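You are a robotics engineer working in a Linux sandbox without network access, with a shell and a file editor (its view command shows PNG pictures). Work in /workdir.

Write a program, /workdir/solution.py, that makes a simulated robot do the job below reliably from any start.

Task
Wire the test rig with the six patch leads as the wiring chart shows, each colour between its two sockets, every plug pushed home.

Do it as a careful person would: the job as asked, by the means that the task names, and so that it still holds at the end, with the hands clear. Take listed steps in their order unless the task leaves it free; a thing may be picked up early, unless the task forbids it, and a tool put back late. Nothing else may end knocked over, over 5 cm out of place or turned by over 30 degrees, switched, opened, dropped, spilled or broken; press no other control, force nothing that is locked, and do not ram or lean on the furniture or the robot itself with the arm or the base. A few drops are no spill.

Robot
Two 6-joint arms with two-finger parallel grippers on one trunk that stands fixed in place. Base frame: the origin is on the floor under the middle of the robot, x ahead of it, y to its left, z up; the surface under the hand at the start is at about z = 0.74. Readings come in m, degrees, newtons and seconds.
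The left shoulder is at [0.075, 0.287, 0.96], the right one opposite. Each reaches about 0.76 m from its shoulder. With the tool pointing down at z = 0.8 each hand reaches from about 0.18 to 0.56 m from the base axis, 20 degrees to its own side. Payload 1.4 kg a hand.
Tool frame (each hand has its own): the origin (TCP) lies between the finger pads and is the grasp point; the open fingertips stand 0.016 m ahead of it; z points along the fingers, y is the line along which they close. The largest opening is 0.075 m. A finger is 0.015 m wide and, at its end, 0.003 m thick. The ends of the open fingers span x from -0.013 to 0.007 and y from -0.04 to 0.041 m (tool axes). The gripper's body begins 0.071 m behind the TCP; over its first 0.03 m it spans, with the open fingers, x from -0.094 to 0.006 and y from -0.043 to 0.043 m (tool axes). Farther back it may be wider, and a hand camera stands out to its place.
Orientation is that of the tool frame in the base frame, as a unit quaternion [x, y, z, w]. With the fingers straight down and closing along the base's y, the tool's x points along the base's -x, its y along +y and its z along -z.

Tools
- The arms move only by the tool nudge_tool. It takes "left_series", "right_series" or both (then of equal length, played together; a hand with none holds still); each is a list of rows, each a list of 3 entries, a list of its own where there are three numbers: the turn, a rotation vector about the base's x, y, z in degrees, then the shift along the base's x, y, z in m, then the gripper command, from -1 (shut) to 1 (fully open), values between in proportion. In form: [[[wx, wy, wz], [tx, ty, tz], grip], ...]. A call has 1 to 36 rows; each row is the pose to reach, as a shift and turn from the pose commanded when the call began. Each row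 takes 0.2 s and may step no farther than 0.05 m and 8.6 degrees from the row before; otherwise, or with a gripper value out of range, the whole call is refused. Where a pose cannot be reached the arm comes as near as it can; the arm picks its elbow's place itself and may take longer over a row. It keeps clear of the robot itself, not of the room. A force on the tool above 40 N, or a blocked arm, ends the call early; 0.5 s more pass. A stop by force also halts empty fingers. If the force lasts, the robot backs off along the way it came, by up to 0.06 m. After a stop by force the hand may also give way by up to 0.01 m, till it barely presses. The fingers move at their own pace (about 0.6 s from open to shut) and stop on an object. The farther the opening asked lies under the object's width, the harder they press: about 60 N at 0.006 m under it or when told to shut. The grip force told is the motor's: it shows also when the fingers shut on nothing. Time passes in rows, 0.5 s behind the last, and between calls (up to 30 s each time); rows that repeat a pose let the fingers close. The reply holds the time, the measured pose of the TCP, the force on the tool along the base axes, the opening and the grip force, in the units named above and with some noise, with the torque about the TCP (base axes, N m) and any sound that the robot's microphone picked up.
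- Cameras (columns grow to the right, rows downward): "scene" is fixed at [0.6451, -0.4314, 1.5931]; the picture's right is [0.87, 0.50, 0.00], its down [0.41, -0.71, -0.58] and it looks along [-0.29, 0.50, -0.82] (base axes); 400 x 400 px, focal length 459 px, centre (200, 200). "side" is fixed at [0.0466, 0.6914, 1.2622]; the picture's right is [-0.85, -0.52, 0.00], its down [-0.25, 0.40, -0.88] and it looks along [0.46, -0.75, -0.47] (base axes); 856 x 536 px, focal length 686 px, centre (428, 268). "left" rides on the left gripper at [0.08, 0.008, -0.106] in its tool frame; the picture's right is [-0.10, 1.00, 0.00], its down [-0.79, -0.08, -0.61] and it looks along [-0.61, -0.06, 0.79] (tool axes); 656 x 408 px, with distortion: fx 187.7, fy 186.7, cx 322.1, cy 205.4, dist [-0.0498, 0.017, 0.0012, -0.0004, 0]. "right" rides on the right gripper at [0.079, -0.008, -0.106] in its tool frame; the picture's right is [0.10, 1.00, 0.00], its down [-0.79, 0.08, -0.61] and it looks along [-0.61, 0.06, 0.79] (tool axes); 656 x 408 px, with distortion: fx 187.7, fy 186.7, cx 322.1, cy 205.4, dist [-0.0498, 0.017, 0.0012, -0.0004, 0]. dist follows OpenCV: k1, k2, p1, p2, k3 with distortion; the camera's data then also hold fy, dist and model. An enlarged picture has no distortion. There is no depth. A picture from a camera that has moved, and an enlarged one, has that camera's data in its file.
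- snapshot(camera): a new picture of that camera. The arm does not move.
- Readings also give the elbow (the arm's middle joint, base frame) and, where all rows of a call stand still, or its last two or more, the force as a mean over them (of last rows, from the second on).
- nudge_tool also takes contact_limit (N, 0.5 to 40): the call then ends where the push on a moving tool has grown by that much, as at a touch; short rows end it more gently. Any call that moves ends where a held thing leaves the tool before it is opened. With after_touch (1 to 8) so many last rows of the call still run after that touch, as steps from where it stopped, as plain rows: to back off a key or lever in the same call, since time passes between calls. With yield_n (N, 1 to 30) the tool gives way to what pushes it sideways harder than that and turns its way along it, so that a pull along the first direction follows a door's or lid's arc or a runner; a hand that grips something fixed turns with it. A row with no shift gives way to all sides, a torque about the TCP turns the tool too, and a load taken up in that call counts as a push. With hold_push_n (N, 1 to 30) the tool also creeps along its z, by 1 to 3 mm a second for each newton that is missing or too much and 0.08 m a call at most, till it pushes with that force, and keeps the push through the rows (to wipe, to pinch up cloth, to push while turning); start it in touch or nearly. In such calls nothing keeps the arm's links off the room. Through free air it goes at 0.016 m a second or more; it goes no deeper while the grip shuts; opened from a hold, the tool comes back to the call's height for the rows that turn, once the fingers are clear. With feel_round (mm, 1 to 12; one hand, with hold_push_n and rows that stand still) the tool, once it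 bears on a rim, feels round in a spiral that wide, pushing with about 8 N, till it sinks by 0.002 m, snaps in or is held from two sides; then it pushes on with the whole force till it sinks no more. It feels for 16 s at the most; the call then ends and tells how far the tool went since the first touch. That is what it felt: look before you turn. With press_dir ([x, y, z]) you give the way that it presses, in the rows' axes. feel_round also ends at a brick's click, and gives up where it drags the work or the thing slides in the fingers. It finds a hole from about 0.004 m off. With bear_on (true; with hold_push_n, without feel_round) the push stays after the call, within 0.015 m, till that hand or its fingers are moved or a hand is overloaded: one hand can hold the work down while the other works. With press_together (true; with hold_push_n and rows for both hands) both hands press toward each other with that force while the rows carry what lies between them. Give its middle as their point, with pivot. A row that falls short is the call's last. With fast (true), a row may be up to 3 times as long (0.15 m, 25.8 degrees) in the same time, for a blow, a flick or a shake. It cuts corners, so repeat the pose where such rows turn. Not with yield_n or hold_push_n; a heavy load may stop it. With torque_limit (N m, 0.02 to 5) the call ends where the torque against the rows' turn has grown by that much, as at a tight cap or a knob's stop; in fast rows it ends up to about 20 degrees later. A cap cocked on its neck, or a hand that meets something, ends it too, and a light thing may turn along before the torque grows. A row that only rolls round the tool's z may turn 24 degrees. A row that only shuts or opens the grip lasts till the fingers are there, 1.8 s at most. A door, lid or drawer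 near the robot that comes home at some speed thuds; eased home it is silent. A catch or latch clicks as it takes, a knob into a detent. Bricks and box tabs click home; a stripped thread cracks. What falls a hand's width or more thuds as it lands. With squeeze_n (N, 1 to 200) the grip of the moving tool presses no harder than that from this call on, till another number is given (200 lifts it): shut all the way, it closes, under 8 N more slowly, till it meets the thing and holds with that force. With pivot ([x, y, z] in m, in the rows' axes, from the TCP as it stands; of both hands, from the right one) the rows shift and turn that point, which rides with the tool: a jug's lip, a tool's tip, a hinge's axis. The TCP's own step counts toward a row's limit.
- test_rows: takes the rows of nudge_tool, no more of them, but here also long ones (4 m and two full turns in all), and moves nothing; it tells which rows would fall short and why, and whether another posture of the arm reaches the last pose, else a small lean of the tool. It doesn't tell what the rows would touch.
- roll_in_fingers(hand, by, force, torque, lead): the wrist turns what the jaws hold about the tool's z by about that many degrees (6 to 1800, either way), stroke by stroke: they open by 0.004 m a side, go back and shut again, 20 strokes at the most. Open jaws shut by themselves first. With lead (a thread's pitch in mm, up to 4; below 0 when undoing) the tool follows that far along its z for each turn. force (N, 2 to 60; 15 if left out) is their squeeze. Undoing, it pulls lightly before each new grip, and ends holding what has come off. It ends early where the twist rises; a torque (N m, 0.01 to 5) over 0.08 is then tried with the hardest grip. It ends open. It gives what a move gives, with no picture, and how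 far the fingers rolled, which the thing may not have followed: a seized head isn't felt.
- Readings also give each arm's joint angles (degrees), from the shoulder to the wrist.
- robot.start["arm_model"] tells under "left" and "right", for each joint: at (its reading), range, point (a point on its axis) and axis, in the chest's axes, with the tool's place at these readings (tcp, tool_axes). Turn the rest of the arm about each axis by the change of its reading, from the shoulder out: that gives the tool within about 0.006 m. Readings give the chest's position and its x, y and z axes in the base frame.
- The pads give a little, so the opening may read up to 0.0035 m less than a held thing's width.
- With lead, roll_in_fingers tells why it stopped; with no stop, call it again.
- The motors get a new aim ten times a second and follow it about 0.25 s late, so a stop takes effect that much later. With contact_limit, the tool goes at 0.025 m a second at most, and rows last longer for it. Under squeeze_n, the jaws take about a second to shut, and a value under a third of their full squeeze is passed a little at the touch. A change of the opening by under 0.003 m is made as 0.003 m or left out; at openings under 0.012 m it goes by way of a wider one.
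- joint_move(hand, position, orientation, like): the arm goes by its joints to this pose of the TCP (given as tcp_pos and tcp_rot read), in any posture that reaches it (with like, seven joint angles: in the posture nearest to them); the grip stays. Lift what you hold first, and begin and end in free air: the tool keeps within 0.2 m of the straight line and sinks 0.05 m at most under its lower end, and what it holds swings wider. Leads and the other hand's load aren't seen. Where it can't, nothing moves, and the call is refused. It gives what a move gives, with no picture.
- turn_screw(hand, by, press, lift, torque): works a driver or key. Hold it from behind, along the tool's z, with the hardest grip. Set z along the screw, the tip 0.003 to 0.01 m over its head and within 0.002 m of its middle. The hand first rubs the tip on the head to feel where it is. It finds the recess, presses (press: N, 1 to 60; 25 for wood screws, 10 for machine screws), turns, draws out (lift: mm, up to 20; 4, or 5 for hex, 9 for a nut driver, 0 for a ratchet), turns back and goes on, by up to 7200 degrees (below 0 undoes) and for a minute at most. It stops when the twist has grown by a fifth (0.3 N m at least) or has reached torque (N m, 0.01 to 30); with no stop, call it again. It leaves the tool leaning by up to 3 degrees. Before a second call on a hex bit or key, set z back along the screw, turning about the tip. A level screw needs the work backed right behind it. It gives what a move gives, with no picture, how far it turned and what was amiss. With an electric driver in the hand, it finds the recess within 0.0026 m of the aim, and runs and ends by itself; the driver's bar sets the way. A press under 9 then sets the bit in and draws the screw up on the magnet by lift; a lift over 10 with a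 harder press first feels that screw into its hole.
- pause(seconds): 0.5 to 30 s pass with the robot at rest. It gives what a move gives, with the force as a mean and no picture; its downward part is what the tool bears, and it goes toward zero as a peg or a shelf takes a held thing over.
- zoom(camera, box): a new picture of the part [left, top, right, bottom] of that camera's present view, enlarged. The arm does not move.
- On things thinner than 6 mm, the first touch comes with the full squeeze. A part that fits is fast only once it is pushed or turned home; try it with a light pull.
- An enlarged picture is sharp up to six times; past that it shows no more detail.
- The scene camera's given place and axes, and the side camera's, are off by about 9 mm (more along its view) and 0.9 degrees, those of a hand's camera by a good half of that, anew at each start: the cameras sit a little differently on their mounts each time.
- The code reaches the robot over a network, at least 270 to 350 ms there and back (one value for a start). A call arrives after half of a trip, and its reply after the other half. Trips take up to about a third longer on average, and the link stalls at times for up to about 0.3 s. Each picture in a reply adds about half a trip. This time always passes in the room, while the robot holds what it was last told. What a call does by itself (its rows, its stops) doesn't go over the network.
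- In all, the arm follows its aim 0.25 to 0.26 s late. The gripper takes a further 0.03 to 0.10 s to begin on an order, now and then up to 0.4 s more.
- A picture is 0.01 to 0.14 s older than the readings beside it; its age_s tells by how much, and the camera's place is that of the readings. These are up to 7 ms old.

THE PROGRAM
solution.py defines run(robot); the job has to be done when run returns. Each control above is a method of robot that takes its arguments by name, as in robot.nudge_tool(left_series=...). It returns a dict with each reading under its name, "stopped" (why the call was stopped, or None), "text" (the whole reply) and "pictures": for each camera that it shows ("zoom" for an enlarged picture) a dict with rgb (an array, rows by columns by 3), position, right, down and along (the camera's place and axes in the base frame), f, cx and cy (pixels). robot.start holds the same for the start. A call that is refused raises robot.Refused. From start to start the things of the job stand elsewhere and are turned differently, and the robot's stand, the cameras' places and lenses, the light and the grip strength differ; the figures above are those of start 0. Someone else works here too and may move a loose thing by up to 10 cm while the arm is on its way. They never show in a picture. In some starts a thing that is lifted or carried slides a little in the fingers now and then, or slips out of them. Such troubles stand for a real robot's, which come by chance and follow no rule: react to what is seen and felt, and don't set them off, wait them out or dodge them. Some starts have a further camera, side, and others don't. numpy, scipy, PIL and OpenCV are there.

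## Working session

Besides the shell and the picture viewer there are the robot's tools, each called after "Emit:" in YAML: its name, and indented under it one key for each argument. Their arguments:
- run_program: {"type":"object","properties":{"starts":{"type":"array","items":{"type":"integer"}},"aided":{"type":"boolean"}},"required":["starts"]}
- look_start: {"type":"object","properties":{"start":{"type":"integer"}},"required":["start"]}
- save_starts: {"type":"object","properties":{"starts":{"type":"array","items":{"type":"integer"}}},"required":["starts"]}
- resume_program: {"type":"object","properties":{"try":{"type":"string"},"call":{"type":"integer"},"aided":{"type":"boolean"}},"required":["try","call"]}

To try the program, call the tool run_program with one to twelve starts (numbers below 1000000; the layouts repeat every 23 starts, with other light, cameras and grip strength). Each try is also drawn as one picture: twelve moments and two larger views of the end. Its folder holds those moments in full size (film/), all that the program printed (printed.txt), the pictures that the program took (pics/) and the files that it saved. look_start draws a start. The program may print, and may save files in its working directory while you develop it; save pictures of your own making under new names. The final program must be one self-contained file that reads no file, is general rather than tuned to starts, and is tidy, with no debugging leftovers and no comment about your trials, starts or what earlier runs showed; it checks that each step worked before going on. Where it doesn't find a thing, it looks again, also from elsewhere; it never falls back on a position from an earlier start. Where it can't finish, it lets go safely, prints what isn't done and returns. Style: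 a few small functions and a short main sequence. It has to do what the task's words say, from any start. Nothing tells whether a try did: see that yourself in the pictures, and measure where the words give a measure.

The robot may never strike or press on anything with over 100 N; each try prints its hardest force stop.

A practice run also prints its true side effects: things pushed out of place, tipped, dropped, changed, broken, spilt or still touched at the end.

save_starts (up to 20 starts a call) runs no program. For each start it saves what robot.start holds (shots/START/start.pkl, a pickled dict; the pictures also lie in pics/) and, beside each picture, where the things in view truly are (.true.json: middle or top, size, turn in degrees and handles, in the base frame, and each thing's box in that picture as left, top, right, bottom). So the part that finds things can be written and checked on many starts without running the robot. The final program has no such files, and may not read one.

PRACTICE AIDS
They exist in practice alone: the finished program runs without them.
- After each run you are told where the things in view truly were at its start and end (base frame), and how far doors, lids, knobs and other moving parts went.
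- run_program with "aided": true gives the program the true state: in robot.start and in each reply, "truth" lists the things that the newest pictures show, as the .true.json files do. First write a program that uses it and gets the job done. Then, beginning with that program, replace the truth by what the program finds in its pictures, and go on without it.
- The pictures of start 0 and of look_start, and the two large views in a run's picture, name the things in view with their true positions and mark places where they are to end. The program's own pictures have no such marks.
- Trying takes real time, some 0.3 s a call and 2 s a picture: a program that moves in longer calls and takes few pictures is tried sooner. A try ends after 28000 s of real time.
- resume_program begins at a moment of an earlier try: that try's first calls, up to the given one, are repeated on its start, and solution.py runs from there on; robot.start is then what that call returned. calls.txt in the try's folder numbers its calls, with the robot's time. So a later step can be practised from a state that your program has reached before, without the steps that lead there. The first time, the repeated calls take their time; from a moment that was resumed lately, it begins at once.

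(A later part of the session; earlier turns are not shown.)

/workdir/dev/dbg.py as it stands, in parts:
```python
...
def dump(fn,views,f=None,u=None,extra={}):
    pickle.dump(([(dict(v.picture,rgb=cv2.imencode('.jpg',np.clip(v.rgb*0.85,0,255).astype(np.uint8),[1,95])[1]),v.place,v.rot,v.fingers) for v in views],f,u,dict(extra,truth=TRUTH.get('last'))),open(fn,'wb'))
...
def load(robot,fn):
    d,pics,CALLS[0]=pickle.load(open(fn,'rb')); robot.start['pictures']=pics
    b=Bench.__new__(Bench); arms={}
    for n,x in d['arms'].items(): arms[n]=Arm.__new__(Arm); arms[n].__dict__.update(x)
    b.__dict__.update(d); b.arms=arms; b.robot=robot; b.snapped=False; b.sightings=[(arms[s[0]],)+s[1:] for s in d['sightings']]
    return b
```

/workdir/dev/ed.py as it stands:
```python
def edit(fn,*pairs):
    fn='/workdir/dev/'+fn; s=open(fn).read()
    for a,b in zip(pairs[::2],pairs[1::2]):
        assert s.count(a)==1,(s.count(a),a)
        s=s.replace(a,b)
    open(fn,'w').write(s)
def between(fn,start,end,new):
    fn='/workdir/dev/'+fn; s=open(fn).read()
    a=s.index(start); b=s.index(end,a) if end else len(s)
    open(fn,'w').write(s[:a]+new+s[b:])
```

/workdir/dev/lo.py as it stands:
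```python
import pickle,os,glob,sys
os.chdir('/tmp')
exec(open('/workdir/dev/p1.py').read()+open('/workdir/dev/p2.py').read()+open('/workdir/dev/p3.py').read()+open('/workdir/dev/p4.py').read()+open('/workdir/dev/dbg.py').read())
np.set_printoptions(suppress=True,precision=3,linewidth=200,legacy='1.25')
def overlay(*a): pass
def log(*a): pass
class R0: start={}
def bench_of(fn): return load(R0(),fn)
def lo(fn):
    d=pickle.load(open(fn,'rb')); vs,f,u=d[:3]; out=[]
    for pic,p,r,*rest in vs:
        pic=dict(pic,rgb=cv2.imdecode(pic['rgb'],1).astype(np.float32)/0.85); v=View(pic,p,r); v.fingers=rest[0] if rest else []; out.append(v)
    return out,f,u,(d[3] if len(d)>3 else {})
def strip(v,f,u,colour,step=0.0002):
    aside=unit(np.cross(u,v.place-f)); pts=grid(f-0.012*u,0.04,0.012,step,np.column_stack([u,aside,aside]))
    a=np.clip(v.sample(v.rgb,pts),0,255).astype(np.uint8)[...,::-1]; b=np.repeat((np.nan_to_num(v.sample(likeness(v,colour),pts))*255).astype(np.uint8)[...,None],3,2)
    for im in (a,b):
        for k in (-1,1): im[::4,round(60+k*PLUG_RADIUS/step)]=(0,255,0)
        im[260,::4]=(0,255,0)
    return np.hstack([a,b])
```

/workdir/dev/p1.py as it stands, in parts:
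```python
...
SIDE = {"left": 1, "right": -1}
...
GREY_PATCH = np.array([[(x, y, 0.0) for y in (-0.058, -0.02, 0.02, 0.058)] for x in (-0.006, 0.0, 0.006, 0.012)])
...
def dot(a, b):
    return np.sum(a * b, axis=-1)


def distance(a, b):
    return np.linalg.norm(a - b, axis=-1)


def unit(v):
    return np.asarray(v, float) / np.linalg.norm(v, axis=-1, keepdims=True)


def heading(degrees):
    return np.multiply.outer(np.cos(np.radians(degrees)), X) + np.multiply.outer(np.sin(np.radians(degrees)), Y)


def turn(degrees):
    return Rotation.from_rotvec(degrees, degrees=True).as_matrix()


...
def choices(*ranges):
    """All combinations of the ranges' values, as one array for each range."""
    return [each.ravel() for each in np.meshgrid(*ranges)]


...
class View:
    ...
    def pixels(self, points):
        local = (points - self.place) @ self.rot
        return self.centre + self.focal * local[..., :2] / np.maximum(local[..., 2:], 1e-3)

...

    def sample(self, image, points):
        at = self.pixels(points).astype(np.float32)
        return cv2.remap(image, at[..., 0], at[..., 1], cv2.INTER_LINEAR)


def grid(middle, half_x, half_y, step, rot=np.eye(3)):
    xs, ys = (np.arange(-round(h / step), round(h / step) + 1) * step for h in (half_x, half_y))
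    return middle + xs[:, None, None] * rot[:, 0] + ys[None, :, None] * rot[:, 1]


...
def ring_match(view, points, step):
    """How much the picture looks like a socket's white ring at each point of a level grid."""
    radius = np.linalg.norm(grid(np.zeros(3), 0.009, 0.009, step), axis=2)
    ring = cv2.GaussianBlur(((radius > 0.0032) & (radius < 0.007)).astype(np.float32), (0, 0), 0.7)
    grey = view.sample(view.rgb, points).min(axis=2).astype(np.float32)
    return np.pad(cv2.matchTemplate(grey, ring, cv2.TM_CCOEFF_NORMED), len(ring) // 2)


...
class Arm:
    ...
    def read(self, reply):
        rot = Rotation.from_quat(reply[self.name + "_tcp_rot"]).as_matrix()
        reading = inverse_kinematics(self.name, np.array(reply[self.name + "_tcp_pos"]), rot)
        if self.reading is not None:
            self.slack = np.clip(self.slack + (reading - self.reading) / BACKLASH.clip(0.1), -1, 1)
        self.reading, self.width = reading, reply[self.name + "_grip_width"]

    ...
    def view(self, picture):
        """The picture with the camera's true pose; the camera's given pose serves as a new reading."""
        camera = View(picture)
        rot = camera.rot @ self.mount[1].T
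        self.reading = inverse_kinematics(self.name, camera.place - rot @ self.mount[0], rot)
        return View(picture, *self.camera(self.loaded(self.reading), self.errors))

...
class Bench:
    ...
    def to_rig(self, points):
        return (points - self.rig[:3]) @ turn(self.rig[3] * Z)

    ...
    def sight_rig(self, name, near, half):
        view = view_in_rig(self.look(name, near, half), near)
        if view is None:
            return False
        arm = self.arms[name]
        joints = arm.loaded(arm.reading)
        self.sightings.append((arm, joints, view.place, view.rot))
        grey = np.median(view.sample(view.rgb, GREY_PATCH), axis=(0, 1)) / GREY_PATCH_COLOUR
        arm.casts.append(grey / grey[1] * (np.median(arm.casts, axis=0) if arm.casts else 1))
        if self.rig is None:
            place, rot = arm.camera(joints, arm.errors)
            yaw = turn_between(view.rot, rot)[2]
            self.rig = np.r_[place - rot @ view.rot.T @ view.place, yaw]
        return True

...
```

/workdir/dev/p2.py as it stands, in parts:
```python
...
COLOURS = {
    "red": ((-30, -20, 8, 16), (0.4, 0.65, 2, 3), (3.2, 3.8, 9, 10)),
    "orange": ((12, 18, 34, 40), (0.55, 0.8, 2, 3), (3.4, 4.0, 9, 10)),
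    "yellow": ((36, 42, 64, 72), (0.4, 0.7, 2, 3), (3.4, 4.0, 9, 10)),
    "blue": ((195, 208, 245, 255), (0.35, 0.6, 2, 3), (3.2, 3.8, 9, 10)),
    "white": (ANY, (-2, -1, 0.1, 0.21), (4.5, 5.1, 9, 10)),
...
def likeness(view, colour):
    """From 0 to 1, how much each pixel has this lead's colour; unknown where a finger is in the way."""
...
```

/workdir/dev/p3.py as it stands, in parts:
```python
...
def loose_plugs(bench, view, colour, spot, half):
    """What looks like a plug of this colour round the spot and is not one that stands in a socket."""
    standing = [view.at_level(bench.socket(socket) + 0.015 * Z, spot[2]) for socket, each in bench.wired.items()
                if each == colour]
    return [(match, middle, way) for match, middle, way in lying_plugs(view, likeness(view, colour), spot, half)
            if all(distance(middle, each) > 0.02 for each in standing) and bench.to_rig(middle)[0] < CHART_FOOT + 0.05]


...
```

```bash
cd /workdir && cat > dev/t16.py <<'EOF'
exec(open('/workdir/dev/lo.py').read())
rows=[]
for d in sorted(glob.glob('/workdir/runs/023_*')):
    P=pickle.load(open(d+'/plays.pkl','rb'))
    for hand in SIDE:
        Q=[p for p in P if p[0]==hand]
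        for a,b in zip(Q,Q[1:]):
            name,c0,r0,path,r1,F,T,note=a
            if note or np.allclose(b[2],r1): continue
            full=np.vstack([c0,path]); step=full[-1]-full[-2]
            rows.append(np.r_[step,b[2]-r1,path[-1]-b[2],b[2],SIDE[hand],int(d[-2:])])
R=np.array(rows); print(len(R))
for j in range(6):
    s,c,l=R[:,j],R[:,6+j],R[:,12+j]
    out=[]
    for lo_,hi in ((0.2,0.7),(0.7,1.5),(1.5,3),(3,5),(5,20)):
        m=(abs(s)>=lo_)&(abs(s)<hi)
        if m.sum()>3: out.append(f'step~{abs(s[m]).mean():.1f} n{m.sum()} creep {np.mean(c[m]*np.sign(s[m])):.2f}({np.std(c[m]*np.sign(s[m])):.2f}) lead {np.mean(l[m]*np.sign(s[m])):.2f}({np.std(l[m]*np.sign(s[m])):.2f})')
    print(j,' | '.join(out))
EOF
python3 dev/t16.py 2>&1 | grep -v -i warn
```

```text
297
0 step~0.4 n43 creep 0.00(0.10) lead 0.24(0.22) | step~1.1 n41 creep 0.03(0.11) lead 0.25(0.17) | step~2.2 n81 creep 0.05(0.11) lead 0.21(0.19) | step~3.7 n72 creep 0.09(0.10) lead 0.17(0.20) | step~6.1 n33 creep 0.13(0.11) lead 0.23(0.25)
1 step~0.4 n31 creep 0.02(0.17) lead 0.61(0.35) | step~1.1 n41 creep 0.12(0.24) lead 0.58(0.34) | step~2.2 n63 creep 0.02(0.17) lead 0.73(0.34) | step~4.0 n59 creep 0.04(0.16) lead 0.68(0.28) | step~7.0 n94 creep 0.07(0.26) lead 0.82(0.56)
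2 step~0.4 n11 creep 0.33(0.29) lead 0.26(0.30) | step~1.1 n51 creep 0.13(0.32) lead 0.49(0.55) | step~2.3 n68 creep 0.05(0.23) lead 0.52(0.39) | step~3.8 n65 creep 0.04(0.31) lead 0.51(0.47) | step~8.7 n94 creep 0.08(0.42) lead 0.77(1.01)
3 step~0.5 n35 creep -0.00(0.19) lead 0.31(0.32) | step~1.1 n42 creep 0.05(0.23) lead 0.49(0.60) | step~2.3 n82 creep 0.05(0.21) lead 0.41(0.37) | step~3.9 n72 creep 0.02(0.23) lead 0.50(0.40) | step~9.4 n56 creep 0.09(0.28) lead 0.55(0.49)
4 step~0.4 n56 creep -0.03(0.08) lead 0.34(0.21) | step~1.2 n57 creep 0.02(0.10) lead 0.44(0.17) | step~2.1 n37 creep -0.02(0.10) lead 0.46(0.21) | step~4.0 n39 creep -0.01(0.10) lead 0.56(0.21) | step~6.2 n43 creep 0.01(0.09) lead 0.61(0.17)
5 step~0.4 n26 creep 0.01(0.14) lead 0.28(0.22) | step~1.1 n45 creep 0.03(0.13) lead 0.38(0.21) | step~2.2 n55 creep 0.04(0.14) lead 0.36(0.23) | step~4.1 n54 creep -0.00(0.11) lead 0.45(0.19) | step~6.9 n92 creep 0.04(0.14) lead 0.47(0.24)
```

```bash
cd /workdir && cat > dev/t17.py <<'EOF'
exec(open('/workdir/dev/lo.py').read())
import re,json
def truth_of(d):
    T={}
    for f in glob.glob(d+'/w*.pkl'):
        for t in pickle.load(open(f,'rb'))[3]['truth'] or []: T[(t['name'],round(t['centre'][0],2),round(t['centre'][1],2))]=t
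    P=[(t['name'].split()[0],np.array(t['centre'])-0.006*heading(t['yaw']-90),heading(t['yaw']-90)) for t in T.values() if t['name'].endswith(' plug')]
    return P,[np.array(t['centre']) for t in T.values() if t['name']=='blue patch lead']
res={c:([],[]) for c in COLOURS}; missed=[]
for d in sorted(glob.glob('/workdir/runs/023_*')):
    b=bench_of(glob.glob(d+'/state_*.pkl')[0]); P,blue=truth_of(d); C=[]
    for k in range(6):
        (v,),spot,_,_=lo(f'{d}/w{k}.pkl')
        for c in COLOURS: C+=[(c,k,*x) for x in loose_plugs(b,v,c,spot,0.2)]
    good=[x for x in C if x[0] in('red','yellow') or x[0]=='white' and x[2]>0.75]
    best=None
    for ang in np.arange(-4,4.1,0.25):
      for dy in np.arange(-0.012,0.013,0.004):
        R=turn(ang*Z); e=np.mean([min(0.02,min(distance(R@p[1]+dy*Y,x[3]) for p in P if p[0]==x[0])) for x in good])
        if best is None or e<best[0]: best=(e,R,dy)
    P=[(c,best[1]@m+best[2]*Y,best[1]@u) for c,m,u in P]; pickle.dump(P,open(d+'/aligned.pkl','wb'))
    for c,k,match,m,u in C:
        near=[p for p in P if p[0]==c and distance(p[1],m)<0.016]
        true=bool(near) if c!='blue' else 0.09<distance(m,blue[0])<0.135 and m[0]>blue[0][0]+0.06
        flip=(near[0][2]@u<0) if near else u[0]<0
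        res[c][not true].append((round(float(match),2),d[-2:],k,'FLIP' if true and flip else '',b.to_rig(m)[:2].round(2).tolist()))
    for c,m,u in P:
        sc=max([x[2] for x in C if x[0]==c and distance(m,x[3])<0.016],default=0)
        if sc<0.6: missed.append((d[-2:],c,m[:2].round(2).tolist(),round(float(sc),2)))
for c,(t,f) in res.items():
    print(c,'true',len(t),np.percentile([x[0] for x in t],[0,10,50]),'flips',[x[:3] for x in t if x[3]]); print('   false',len(f),[(x[0],x[1],x[2],x[4]) for x in sorted(f,reverse=True)[:7]])
print('weak',missed)
EOF
time python3 dev/t17.py 2>&1 | grep -v -i warn
```

```text
red true 21 [0.79 0.8  0.82] flips []
   false 2 [(0.84, '56', 3, [0.09, -0.23]), (0.82, '56', 3, [0.09, -0.2])]
orange true 23 [0.48  0.592 0.75 ] flips []
   false 7 [(0.53, '28', 0, [-0.03, 0.14]), (0.49, '28', 0, [-0.03, 0.19]), (0.48, '53', 0, [-0.03, 0.18]), (0.48, '53', 0, [-0.03, 0.14]), (0.48, '24', 4, [-0.03, 0.13]), (0.47, '56', 0, [-0.03, 0.14]), (0.46, '53', 1, [-0.03, 0.14])]
yellow true 23 [0.58  0.658 0.82 ] flips [(0.72, '28', 0), (0.69, '28', 0)]
   false 4 [(0.88, '56', 0, [-0.19, -0.05]), (0.87, '56', 0, [-0.16, -0.07]), (0.53, '28', 4, [-0.14, 0.55]), (0.46, '53', 4, [-0.14, 0.55])]
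blue true 39 [0.48 0.55 0.79] flips [(0.66, '28', 3), (0.55, '28', 3), (0.55, '28', 3), (0.53, '35', 3)]
   false 25 [(0.7, '39', 5, [-0.09, 0.44]), (0.65, '53', 5, [-0.09, 0.46]), (0.61, '53', 5, [-0.09, 0.45]), (0.58, '38', 4, [-0.09, 0.46]), (0.58, '35', 4, [-0.1, 0.45]), (0.57, '42', 4, [-0.09, 0.45]), (0.57, '42', 4, [-0.1, 0.46])]
white true 32 [0.5   0.641 0.78 ] flips [(0.61, '24', 4), (0.83, '38', 5), (0.81, '38', 5), (0.7, '53', 1)]
   false 454 [(0.73, '24', 3, [-0.1, -0.28]), (0.71, '56', 3, [-0.05, -0.28]), (0.71, '38', 3, [0.02, -0.28]), (0.7, '53', 3, [-0.07, -0.28]), (0.7, '39', 3, [-0.09, -0.28]), (0.7, '35', 2, [-0.19, -0.28]), (0.68, '35', 3, [0.04, -0.28])]
black true 19 [0.5  0.51 0.6 ] flips []
   false 256 [(0.79, '35', 1, [0.05, 0.14]), (0.78, '35', 1, [0.05, 0.07]), (0.76, '35', 0, [0.05, 0.14]), (0.75, '38', 1, [0.05, 0.04]), (0.74, '53', 1, [0.06, 0.14]), (0.74, '38', 1, [0.05, -0.02]), (0.74, '35', 1, [0.05, 0.04])]
weak [('28', 'black', [0.4, -0.05], 0.0), ('35', 'black', [0.3, 0.05], 0.51), ('35', 'black', [0.27, 0.06], 0.53), ('39', 'orange', [0.41, 0.35], 0.6), ('39', 'black', [0.39, 0.22], 0.55), ('53', 'orange', [0.5, 0.19], 0.59), ('53', 'black', [0.4, -0.04], 0.57), ('53', 'black', [0.37, -0.05], 0.5), ('53', 'yellow', [0.32, -0.24], 0.58), ('56', 'red', [0.52, -0.25], 0.0), ('56', 'red', [0.53, -0.22], 0.0), ('56', 'yellow', [0.26, -0.06], 0.0)]
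real	1m21.241s
user	1m21.357s
sys	0m0.307s
```

```bash
cd /workdir && cat > dev/t18.py <<'EOF'
exec(open('/workdir/dev/lo.py').read())
rows=[]
for spec in sys.argv[1:]:
    s,k,c=spec.split(':'); (v,),spot,_,_=lo(f'/workdir/runs/023_start{s}/w{k}.pkl')
    a=np.clip(v.rgb,0,255).astype(np.uint8)[:,122:534,::-1].copy(); l=np.repeat((np.nan_to_num(likeness(v,c),nan=0.3)*255).astype(np.uint8)[:,122:534,None],3,2)
    cv2.putText(a,spec,(4,14),0,0.5,(0,255,255),1); rows.append(cv2.resize(np.vstack([a,l]),None,fx=0.8,fy=0.8,interpolation=cv2.INTER_AREA))
cv2.imwrite('/workdir/v/a.png',np.hstack(rows))
EOF
python3 dev/t18.py 28:0:black 35:0:black 53:0:orange 38:5:white 28:3:blue
```

```text
(no output)
```

View /workdir/v/a.png

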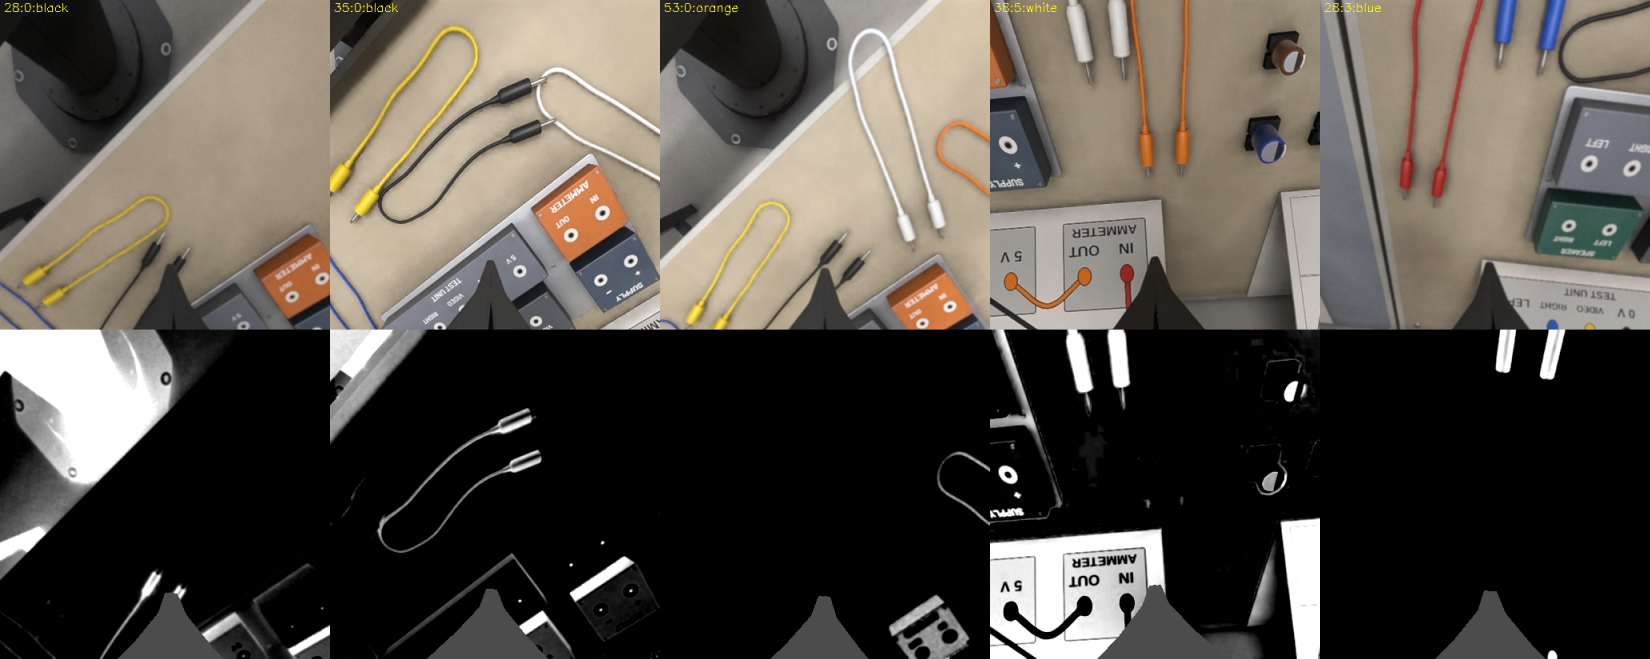

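```bash
cd /workdir && cat > dev/t19.py <<'EOF'
exec(open('/workdir/dev/lo.py').read())
def hsv(v): return cv2.cvtColor(np.float32(v.rgb),cv2.COLOR_RGB2HSV)
for d in sorted(glob.glob('/workdir/runs/023_*')):
    out=[]; P=pickle.load(open(d+'/aligned.pkl','rb')); vals={'black':[],'white':[],'orange':[]}
    for f in [f'{d}/w{k}.pkl' for k in range(6)]+sorted(glob.glob(d+'/c_*.pkl')):
        v=lo(f)[0][-1]; h=hsv(v); m=(h[...,0]>25)&(h[...,0]<50)&(h[...,1]>0.12)&(h[...,1]<0.4)&(h[...,2]>80)
        t=np.median(h[m],axis=0) if m.sum()>100 else [0,0,0]; out.append(f'{t[2]:.0f}/{t[1]:.2f}'[:-1].replace('0.','.')+f'{t[1]:.2f}'[-1])
        for c,mid,u in P:
            if c in vals and '/w' in f:
                px=v.pixels(mid)
                if 10<px[0]<646 and 10<px[1]<300:
                    s=v.sample(h,grid(mid,0.008,0.003,0.001,np.column_stack([u,np.cross(Z,u),Z]))); vals[c].append((np.median(s[...,2])/t[2],np.median(s[...,1])))
    print(d[-2:],' '.join(out),{c:np.median(x,axis=0).round(2).tolist() for c,x in vals.items() if x})
EOF
python3 dev/t19.py 2>&1 | grep -v -i warn
```

```text
24 182/.22 154/.23 165/.22 167/.22 159/.21 131/.22 131/.21 113/.23 109/.23 131/.24 109/.24 141/.23 {'black': [0.2800000011920929, 0.009999999776482582], 'white': [1.3300000429153442, 0.03999999910593033], 'orange': [1.2799999713897705, 0.8500000238418579]}
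28 161/.21 152/.22 156/.21 154/.21 166/.21 159/.22 161/.22 149/.22 138/.24 146/.22 151/.21 153/.22 {'black': [0.25999999046325684, 0.11999999731779099], 'white': [1.340000033378601, 0.03999999910593033], 'orange': [1.3700000047683716, 0.8399999737739563]}
35 194/.20 180/.21 185/.19 173/.20 176/.20 188/.21 127/.21 155/.21 142/.23 166/.21 160/.23 132/.23 {'black': [0.3400000035762787, 0.17000000178813934], 'white': [1.2400000095367432, 0.03999999910593033], 'orange': [1.2000000476837158, 0.7900000214576721]}
38 154/.20 136/.23 148/.21 154/.21 166/.21 141/.23 106/.24 113/.23 134/.24 134/.23 147/.23 106/.24 {'black': [0.36000001430511475, 0.03999999910593033], 'white': [1.5099999904632568, 0.03999999910593033], 'orange': [1.3600000143051147, 0.8100000023841858]}
39 172/.20 156/.21 175/.20 162/.20 213/.20 188/.21 129/.23 152/.22 168/.23 153/.21 158/.24 184/.21 {'black': [0.28999999165534973, 0.11999999731779099], 'white': [1.190000057220459, 0.03999999910593033], 'orange': [1.2300000190734863, 0.8100000023841858]}
42 147/.21 133/.23 149/.20 141/.21 162/.21 154/.22 121/.24 149/.21 151/.23 134/.22 127/.23 122/.22 {'black': [0.3100000023841858, 0.029999999329447746], 'white': [1.5, 0.03999999910593033], 'orange': [1.2999999523162842, 0.8299999833106995]}
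53 202/.19 192/.20 195/.19 186/.19 219/.19 216/.20 166/.20 193/.22 192/.20 186/.21 161/.21 {'black': [0.3400000035762787, 0.029999999329447746], 'white': [1.309999942779541, 0.019999999552965164], 'orange': [1.2200000286102295, 0.7699999809265137]}
56 173/.20 138/.22 160/.20 165/.20 159/.21 151/.22 108/.23 135/.22 138/.24 146/.22 149/.23 152/.22 {'black': [0.9200000166893005, 0.2199999988079071], 'white': [1.309999942779541, 0.019999999552965164], 'orange': [0.8399999737739563, 0.33000001311302185]}
```

```bash
cd /workdir && cp dev/p2.py dev_old/p2_b.py && cat > dev/p2.py <<'EOF'


# ---------------------------------------------------------------- seeing plugs

# A plug: its pin, and its radius at distances behind the body's front, up to where the cable leaves it.
PIN_LENGTH, PLUG_RADIUS, BODY_LENGTH = 0.016, 0.0059, 0.03
PROFILE = np.array([[0.0, PLUG_RADIUS], [0.027, PLUG_RADIUS], [0.031, 0.0033], [0.037, 0.0022], [0.046, 0.002]])

# Places (mm behind the body's front and beside its axis) that tell a plug's rear from its front, with their weights.
TAIL = np.array([(33, 0, 0.2), (36, 0, 0.2), (40, 0, 0.2), (45, 0, 0.2), (49, 0, 0.2), (36, 5, -0.15), (36, -5, -0.15),
                 (-5, 0, -0.15), (-10, 0, -0.15), (-19, 0, -0.2), (-23, 0, -0.2)]) * [0.001, 0.001, 1]

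# The leads' colours: for hue (degrees), saturation and brightness (as a share of the table's), the values at
# which a pixel begins to count, counts fully, still counts fully, and counts no more.
ANY, LIT = (-1000, -999, 999, 1000), (0.17, 0.33, 9, 10)
COLOURS = {
    "red": ((-30, -20, 8, 16), (0.4, 0.65, 2, 3), LIT),
    "orange": ((12, 18, 34, 40), (0.5, 0.78, 2, 3), LIT),
    "yellow": ((36, 42, 64, 72), (0.4, 0.7, 2, 3), LIT),
    "blue": ((195, 208, 245, 255), (0.35, 0.6, 2, 3), LIT),
    "white": (ANY, (-2, -1, 0.09, 0.2), (0.55, 1.0, 9, 10)),
    "black": (ANY, (-2, -1, 0.5, 0.8), (-2, -1, 0.33, 0.72)),
}
TABLE_COLOUR = ((25, 0.13, 70), (50, 0.35, 300))


def likeness(view, colour):
    """From 0 to 1, how much each pixel has this lead's colour; unknown where a finger is in the way."""
    hsv = cv2.cvtColor(cv2.GaussianBlur(np.float32(view.rgb), (0, 0), 0.8), cv2.COLOR_RGB2HSV)
    table = np.median(np.r_[hsv[cv2.inRange(hsv, *TABLE_COLOUR) > 0, 2], [150] * 2000])
    channels = (hsv[..., 0] + 60) % 360 - 60, hsv[..., 1], hsv[..., 2] / table
    seen = np.float32(np.min([np.interp(c, ends, (0, 1, 1, 0)) for c, ends in zip(channels, COLOURS[colour])], axis=0))
    for finger in view.fingers:
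        cv2.fillConvexPoly(seen, finger, np.nan)
    return seen


def plug_match(flat, degrees, step):
    """At each point of a picture from above, how much it looks like a plug's middle with the pin toward this heading."""
    points = grid(np.zeros(3), 0.04, 0.04, step)
    behind, aside = BODY_LENGTH / 2 - points @ heading(degrees), abs(points @ heading(degrees + 90))
    near = (behind > -0.024) & (behind < PROFILE[-1, 0]) & (aside < PLUG_RADIUS + 0.005)
    inside = (behind > 0) & (aside < np.interp(behind, *PROFILE.T) + 0.0003)
    shape = near * (inside - inside[near].mean()) / inside[near].std()
    mean, square, product = (cv2.filter2D(image, -1, np.float32(kernel / near.sum()))
                             for image, kernel in ((flat, near), (flat * flat, near), (flat, shape)))
    return product / np.sqrt(square - mean * mean + 0.008)


def lying_plugs(view, colour, middle, half):
    """What looks like a plug lying level round this point, as (match, body's middle, pin's direction), best first."""
    step, angles = 0.00125, np.arange(0, 360, 10)
    points = grid(middle, half, half, step)
    flat = np.nan_to_num(view.sample(likeness(view, colour), points))
    matches = np.array([plug_match(flat, angle, step) for angle in angles])
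    best = matches.max(axis=0)
    peaks = np.argwhere((best == cv2.dilate(best, np.ones((15, 15)))) & (best > 0.55))
    return sorted(((best[i, j], points[i, j], heading(angles[matches[:, i, j].argmax()])) for i, j in peaks),
                  key=lambda found: -found[0])


def outline(fronts, ways, eye):
    """Points on the outline of a plug's body as seen from the eye, the last eight on its front, and their normals."""
    toward = unit(eye - fronts)
    aside, facing = unit(np.cross(ways, toward)), dot(ways, toward)[..., None]
    onward, outward = np.cross(toward, aside), -np.sign(facing) * np.cross(aside, ways)
    pairs = [(fronts - behind * ways + PLUG_RADIUS * side, side)
             for side in (aside, -aside) for behind in np.linspace(0.002, 0.025, 12)]
    pairs += [(fronts + PLUG_RADIUS * (np.cos(angle) * outward + np.sin(angle) * aside),
               unit(np.cos(angle) * onward + abs(facing) * np.sin(angle) * aside))
              for angle in np.radians([-50, -42, -34, -26, 26, 34, 42, 50])]
    return [np.stack(column, axis=-2) for column in zip(*pairs)]


def body_match(view, seen, fronts, ways):
    """For many guesses of a plug's pose, up to 1, how well the colour lies inside the outline and not outside."""
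    points, normals = outline(fronts, ways, view.place)
    inside, outside = (view.sample(seen, points + gap * normals) for gap in (-0.0013, 0.0013))
    match = np.nan_to_num(np.where(np.isnan(outside), np.minimum(2 * inside - 1, 0), 1.3 * inside - outside - 0.3))
    tail = view.sample(seen, fronts[:, None] - TAIL[:, :1] * ways[:, None] + TAIL[:, 1:2] * normals[:, :1])
    return 0.5 * match[:, :-8].mean(axis=1) + 0.25 * match[:, -8:].mean(axis=1) + 0.25 * np.nan_to_num(tail) @ TAIL[:, 2]


def edges(view, seen, points, normals, reach):
    """Planes through the camera and the colour's edge near each point, and how sharp each edge is."""
    offsets = np.arange(-reach - 0.0008, reach + 0.00081, 0.0001)
    rows = view.sample(seen, points[:, None] + offsets[:, None] * normals[:, None])
    drop = np.nan_to_num(np.lib.stride_tricks.sliding_window_view(rows, 17, axis=1) @ np.sign(np.arange(8, -9, -1)) / 8)
    found = points + offsets[8:-8][drop.argmax(axis=1), None] * normals
    rays = unit(found - view.place)
    return normals - rays * dot(normals, rays)[:, None], np.clip(3 * drop.max(axis=1) - 0.6, 0, 1)


def fit_plug(views, colour, fronts, ways, doubt, known):
    """The plug's front and direction that fit the views, how well it matches, and the share of its front's edge found.

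    It starts from the best of many guesses, each with its doubt; known(front, way) gives further misfits in mm."""
    seen = [likeness(view, colour) for view in views]

    def match(fronts, ways):
        return np.mean([body_match(view, image, fronts, ways) for view, image in zip(views, seen)], axis=0)

    best = np.argmax(match(fronts, ways) - doubt)
    front, way = fronts[best], ways[best]
    for reach in (0.0025, 0.0015, 0.001):
        found = [edges(view, image, *outline(front, way, view.place), reach) for view, image in zip(views, seen)]
        planes, sharp = map(np.array, zip(*found))

        def gaps(values):
            return 1000 * dot(planes, [outline(values[:3], unit(values[3:]), view.place)[0] - view.place for view in views])

        def misfit(values):
            return np.r_[(np.arcsinh(3 * gaps(values)) / 3 * sharp).ravel(), known(values[:3], unit(values[3:])),
                         20 * (values - np.r_[front, 0.03 * way])]

        values = least_squares(misfit, np.r_[front, 0.03 * way], method="lm", max_nfev=100).x
        front, way = values[:3], unit(values[3:])
    overlay(views, seen, front, way, colour)  #D
    return front, way, match(front[None], way[None])[0], ((abs(gaps(values)) < 0.6) & (sharp > 0.3))[:, -8:].mean()
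EOF
python3 - <<'EOF'
import sys; sys.path.insert(0,'/workdir/dev')
from ed import *
edit('p3.py','lying_plugs(view, likeness(view, colour), spot, half)','lying_plugs(view, colour, spot, half)')
edit('t17.py',"""      for dy in np.arange(-0.012,0.013,0.004):
        R=turn(ang*Z); e=np.mean([min(0.02,min(distance(R@p[1]+dy*Y,x[3]) for p in P if p[0]==x[0])) for x in good])""","""      for dy in np.column_stack(choices(np.arange(-0.016,0.017,0.004),np.arange(-0.016,0.017,0.004),[0])):
        R=turn(ang*Z); e=np.mean([min(0.02,min(distance(R@p[1]+dy,x[3]) for p in P if p[0]==x[0])) for x in good])""","best[2]*Y","best[2]","4.1,0.25","4.1,0.5","x[0] in('red','yellow') or x[0]=='white' and x[2]>0.75","x[0] in('red','yellow','orange','white') and x[2]>0.8")
EOF
time python3 dev/t17.py 2>&1 | grep -v -i warn
```

```text
red true 23 [0.72  0.832 0.86 ] flips [(0.72, '53', 2)]
   false 7 [(0.58, '35', 2, [-0.08, -0.28]), (0.57, '53', 3, [-0.08, -0.24]), (0.57, '24', 2, [-0.03, -0.18]), (0.56, '56', 3, [-0.06, -0.18]), (0.56, '24', 2, [-0.06, -0.18]), (0.55, '42', 3, [0.01, -0.22]), (0.55, '39', 1, [-0.08, -0.2])]
orange true 26 [0.65  0.765 0.85 ] flips [(0.65, '53', 4)]
   false 101 [(0.75, '28', 5, [-0.02, 0.19]), (0.75, '24', 4, [-0.03, 0.13]), (0.73, '28', 1, [-0.03, 0.14]), (0.7, '38', 4, [-0.03, 0.18]), (0.7, '28', 0, [-0.03, 0.14]), (0.69, '39', 5, [-0.03, 0.13]), (0.69, '39', 4, [-0.03, 0.13])]
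yellow true 25 [0.69 0.76 0.85] flips [(0.79, '28', 0), (0.73, '28', 0)]
   false 11 [(0.64, '38', 4, [-0.19, 0.09]), (0.64, '38', 4, [-0.19, 0.09]), (0.64, '38', 4, [-0.19, 0.09]), (0.64, '38', 4, [-0.19, 0.09]), (0.64, '38', 4, [-0.19, 0.09]), (0.64, '38', 4, [-0.19, 0.09]), (0.63, '28', 4, [-0.14, 0.55])]
blue true 38 [0.64  0.71  0.835] flips [(0.78, '28', 3), (0.64, '35', 3), (0.76, '56', 2)]
   false 34 [(0.74, '28', 5, [-0.09, 0.45]), (0.73, '39', 5, [-0.09, 0.45]), (0.73, '39', 5, [-0.09, 0.44]), (0.7, '38', 4, [0.09, 0.4]), (0.69, '53', 5, [-0.09, 0.46]), (0.69, '35', 2, [-0.0, -0.14]), (0.67, '53', 5, [-0.09, 0.45])]
white true 33 [0.61  0.768 0.86 ] flips [(0.64, '24', 4), (0.86, '38', 5), (0.85, '38', 5), (0.8, '53', 1)]
   false 531 [(0.83, '56', 3, [-0.05, -0.28]), (0.82, '42', 3, [0.01, -0.28]), (0.82, '39', 3, [-0.09, -0.28]), (0.82, '38', 3, [0.02, -0.28]), (0.82, '28', 3, [-0.07, -0.28]), (0.81, '38', 2, [-0.2, -0.28]), (0.8, '53', 3, [-0.08, -0.27])]
black true 19 [0.72 0.82 0.9 ] flips []
   false 547 [(0.82, '39', 5, [0.08, 0.45]), (0.79, '42', 0, [0.05, -0.01]), (0.79, '39', 5, [-0.09, 0.39]), (0.79, '35', 3, [0.04, -0.09]), (0.79, '35', 1, [0.05, 0.14]), (0.78, '42', 1, [0.05, 0.07]), (0.78, '42', 1, [0.01, 0.13])]
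weak [('28', 'black', [0.39, -0.05], 0.0)]
real	4m16.051s
user	4m15.064s
sys	0m0.358s
```

```bash
cd /workdir && python3 dev/t18.py 56:3:white 42:3:white 39:5:black 28:5:blue 28:0:yellow
```

```text
(no output)
```

View /workdir/v/a.png

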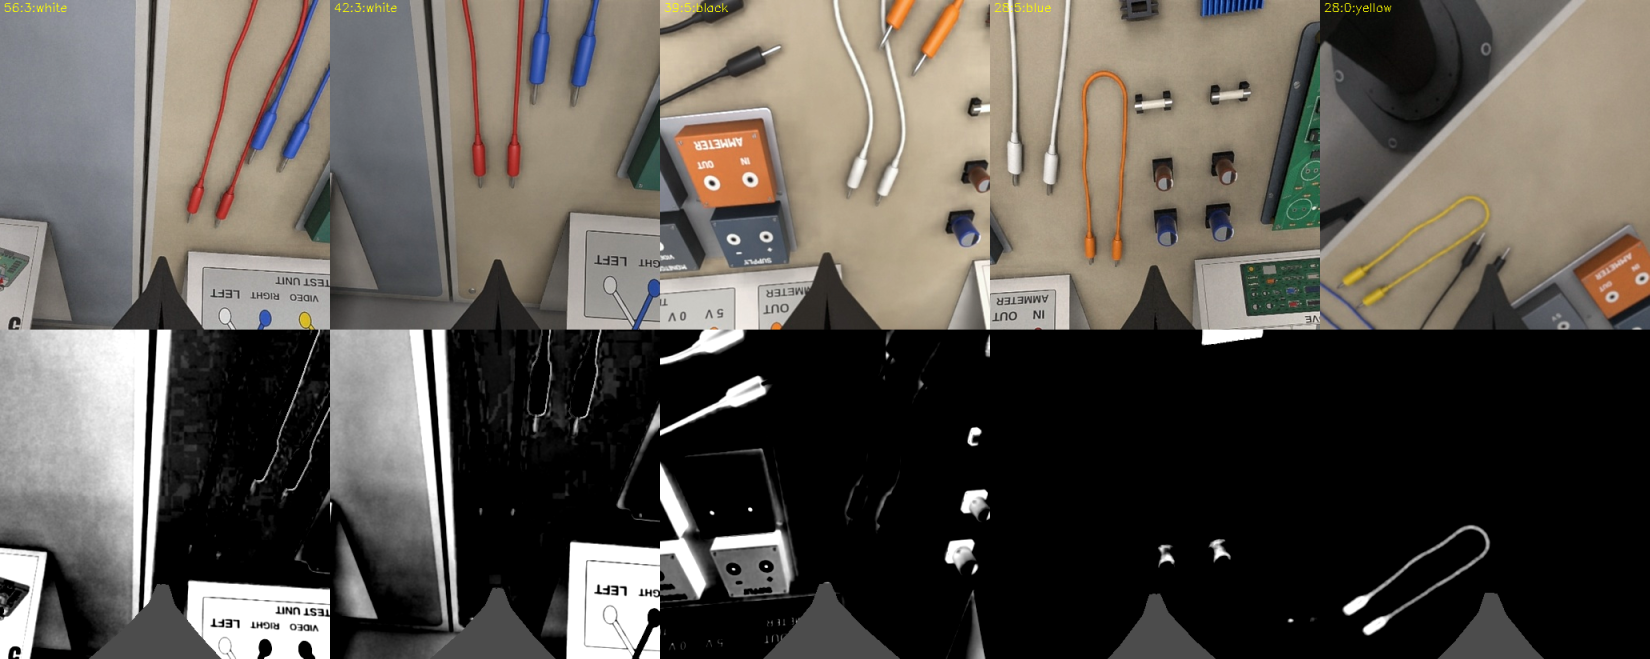

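```bash
cd /workdir && python3 - <<'EOF'
import sys; sys.path.insert(0,'/workdir/dev')
from ed import *
between('p2.py','def likeness','def outline','''def blurred_hsv(view):
    return cv2.cvtColor(cv2.GaussianBlur(np.float32(view.rgb), (0, 0), 0.8), cv2.COLOR_RGB2HSV)


def likeness(view, colour):
    """From 0 to 1, how much each pixel has this lead's colour; unknown where a finger is in the way."""
    hsv = blurred_hsv(view)
    table = np.median(np.r_[hsv[cv2.inRange(hsv, *TABLE_COLOUR) > 0, 2], [150] * 2000])
    channels = (hsv[..., 0] + 60) % 360 - 60, hsv[..., 1], hsv[..., 2] / table
    seen = np.float32(np.min([np.interp(c, ends, (0, 1, 1, 0)) for c, ends in zip(channels, COLOURS[colour])], axis=0))
    for finger in view.fingers:
        cv2.fillConvexPoly(seen, finger, np.nan)
    return seen


def plug_match(coloured, crowded, degrees, step):
    """At each point of a picture from above, how much it looks like a plug's middle with the pin toward this heading."""
    points = grid(np.zeros(3), 0.04, 0.04, step)
    behind, aside = BODY_LENGTH / 2 - points @ heading(degrees), abs(points @ heading(degrees + 90))
    near = (behind > -0.024) & (behind < PROFILE[-1, 0]) & (aside < PLUG_RADIUS + 0.005)
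    inside = (behind > 0) & (aside < np.interp(behind, *PROFILE.T) + 0.0003)
    shape = near * (inside - inside[near].mean()) / inside[near].std()
    mean, square, product, crowd = (cv2.filter2D(image, -1, np.float32(kernel / near.sum())) for image, kernel in (
        (coloured, near), (coloured ** 2, near), (coloured, shape), (crowded, near & ~inside)))
    return product / np.sqrt(square - mean * mean + 0.008) - crowd


def lying_plugs(view, colour, middle, half):
    """What looks like a plug lying on the table round this point, as (match, body's middle, pin's direction), best first."""
    step, angles = 0.0015, np.arange(0, 360, 10)
    points = grid(middle, half, half, step)
    seen = view.sample(likeness(view, colour), points)
    off_table = view.sample(np.float32(cv2.inRange(blurred_hsv(view), *TABLE_COLOUR) == 0), points)
    crowded = np.where(np.isnan(seen), 0.6, 0.25 * off_table)
    matches = np.array([plug_match(np.nan_to_num(seen), crowded, angle, step) for angle in angles])
    best = matches.max(axis=0)
    peaks = np.argwhere((best == cv2.dilate(best, np.ones((13, 13)))) & (best > 0.5))
    return sorted(((best[i, j], points[i, j], heading(angles[matches[:, i, j].argmax()])) for i, j in peaks),
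                  key=lambda found: -found[0])


''')
edit('p1.py','''    def sample(self, image, points):
        at = self.pixels(points).astype(np.float32)
        return cv2.remap(image, at[..., 0], at[..., 1], cv2.INTER_LINEAR)''','''    def sample(self, image, points, beyond=np.nan):
        at = self.pixels(points).astype(np.float32)
        return cv2.remap(image, at[..., 0], at[..., 1], cv2.INTER_LINEAR, borderValue=(beyond,) * 3)''',
'view.sample(view.rgb, points).min','view.sample(view.rgb, points, 0).min','view.sample(view.rgb, GREY_PATCH)','view.sample(view.rgb, GREY_PATCH, 0)')
edit('t17.py',"""    good=[x""","""    P=pickle.load(open(d+'/aligned.pkl','rb'))
    good=[x""","for ang in np.arange(-4,4.1,0.5):","for ang in ():","    P=[(c,best[1]@m+best[2],best[1]@u) for c,m,u in P]; pickle.dump(P,open(d+'/aligned.pkl','wb'))\n","")
EOF
time python3 dev/t17.py 2>&1 | grep -v -i warn
```

```text
red true 23 [0.65  0.744 0.82 ] flips [(0.65, '53', 2)]
   false 3 [(0.51, '24', 3, [-0.08, -0.22]), (0.51, '24', 2, [-0.08, -0.22]), (0.5, '56', 2, [-0.08, -0.21])]
orange true 26 [0.56  0.655 0.795] flips [(0.56, '53', 4), (0.57, '56', 4)]
   false 33 [(0.59, '53', 0, [-0.03, 0.18]), (0.58, '28', 0, [-0.03, 0.18]), (0.57, '53', 1, [-0.03, 0.18]), (0.57, '38', 4, [-0.03, 0.18]), (0.57, '38', 0, [-0.02, 0.21]), (0.56, '42', 4, [-0.03, 0.18]), (0.56, '24', 1, [-0.03, 0.14])]
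yellow true 25 [0.66 0.73 0.84] flips [(0.73, '28', 0), (0.66, '28', 0)]
   false 15 [(0.6, '38', 4, [-0.19, 0.09]), (0.6, '38', 4, [-0.19, 0.09]), (0.6, '38', 4, [-0.19, 0.09]), (0.6, '28', 4, [-0.14, 0.55]), (0.59, '53', 4, [-0.14, 0.55]), (0.59, '35', 4, [-0.14, 0.55]), (0.59, '35', 4, [-0.14, 0.55])]
blue true 30 [0.52  0.549 0.805] flips [(0.59, '56', 2), (0.57, '56', 2)]
   false 26 [(0.62, '38', 4, [0.09, 0.4]), (0.61, '39', 5, [-0.09, 0.45]), (0.6, '53', 5, [-0.09, 0.45]), (0.6, '28', 2, [-0.09, -0.13]), (0.57, '38', 4, [0.09, 0.46]), (0.56, '53', 5, [-0.09, 0.46]), (0.56, '42', 4, [-0.1, 0.46])]
white true 32 [0.53 0.72 0.84] flips []
   false 160 [(0.7, '38', 4, [-0.04, 0.19]), (0.7, '38', 0, [-0.04, -0.09]), (0.69, '42', 2, [-0.04, -0.09]), (0.69, '39', 4, [-0.03, 0.4]), (0.68, '42', 4, [-0.05, 0.19]), (0.68, '38', 2, [-0.05, -0.09]), (0.68, '24', 1, [-0.04, -0.09])]
black true 20 [0.52  0.604 0.86 ] flips []
   false 240 [(0.82, '38', 4, [-0.09, 0.39]), (0.79, '42', 4, [-0.09, 0.39]), (0.78, '35', 4, [-0.09, 0.39]), (0.76, '39', 5, [0.08, 0.45]), (0.74, '53', 5, [-0.09, 0.39]), (0.72, '24', 4, [-0.09, 0.39]), (0.7, '42', 5, [0.08, 0.4])]
weak [('28', 'black', [0.39, -0.05], 0.0)]
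real	3m56.939s
user	3m56.869s
sys	0m0.379s
```

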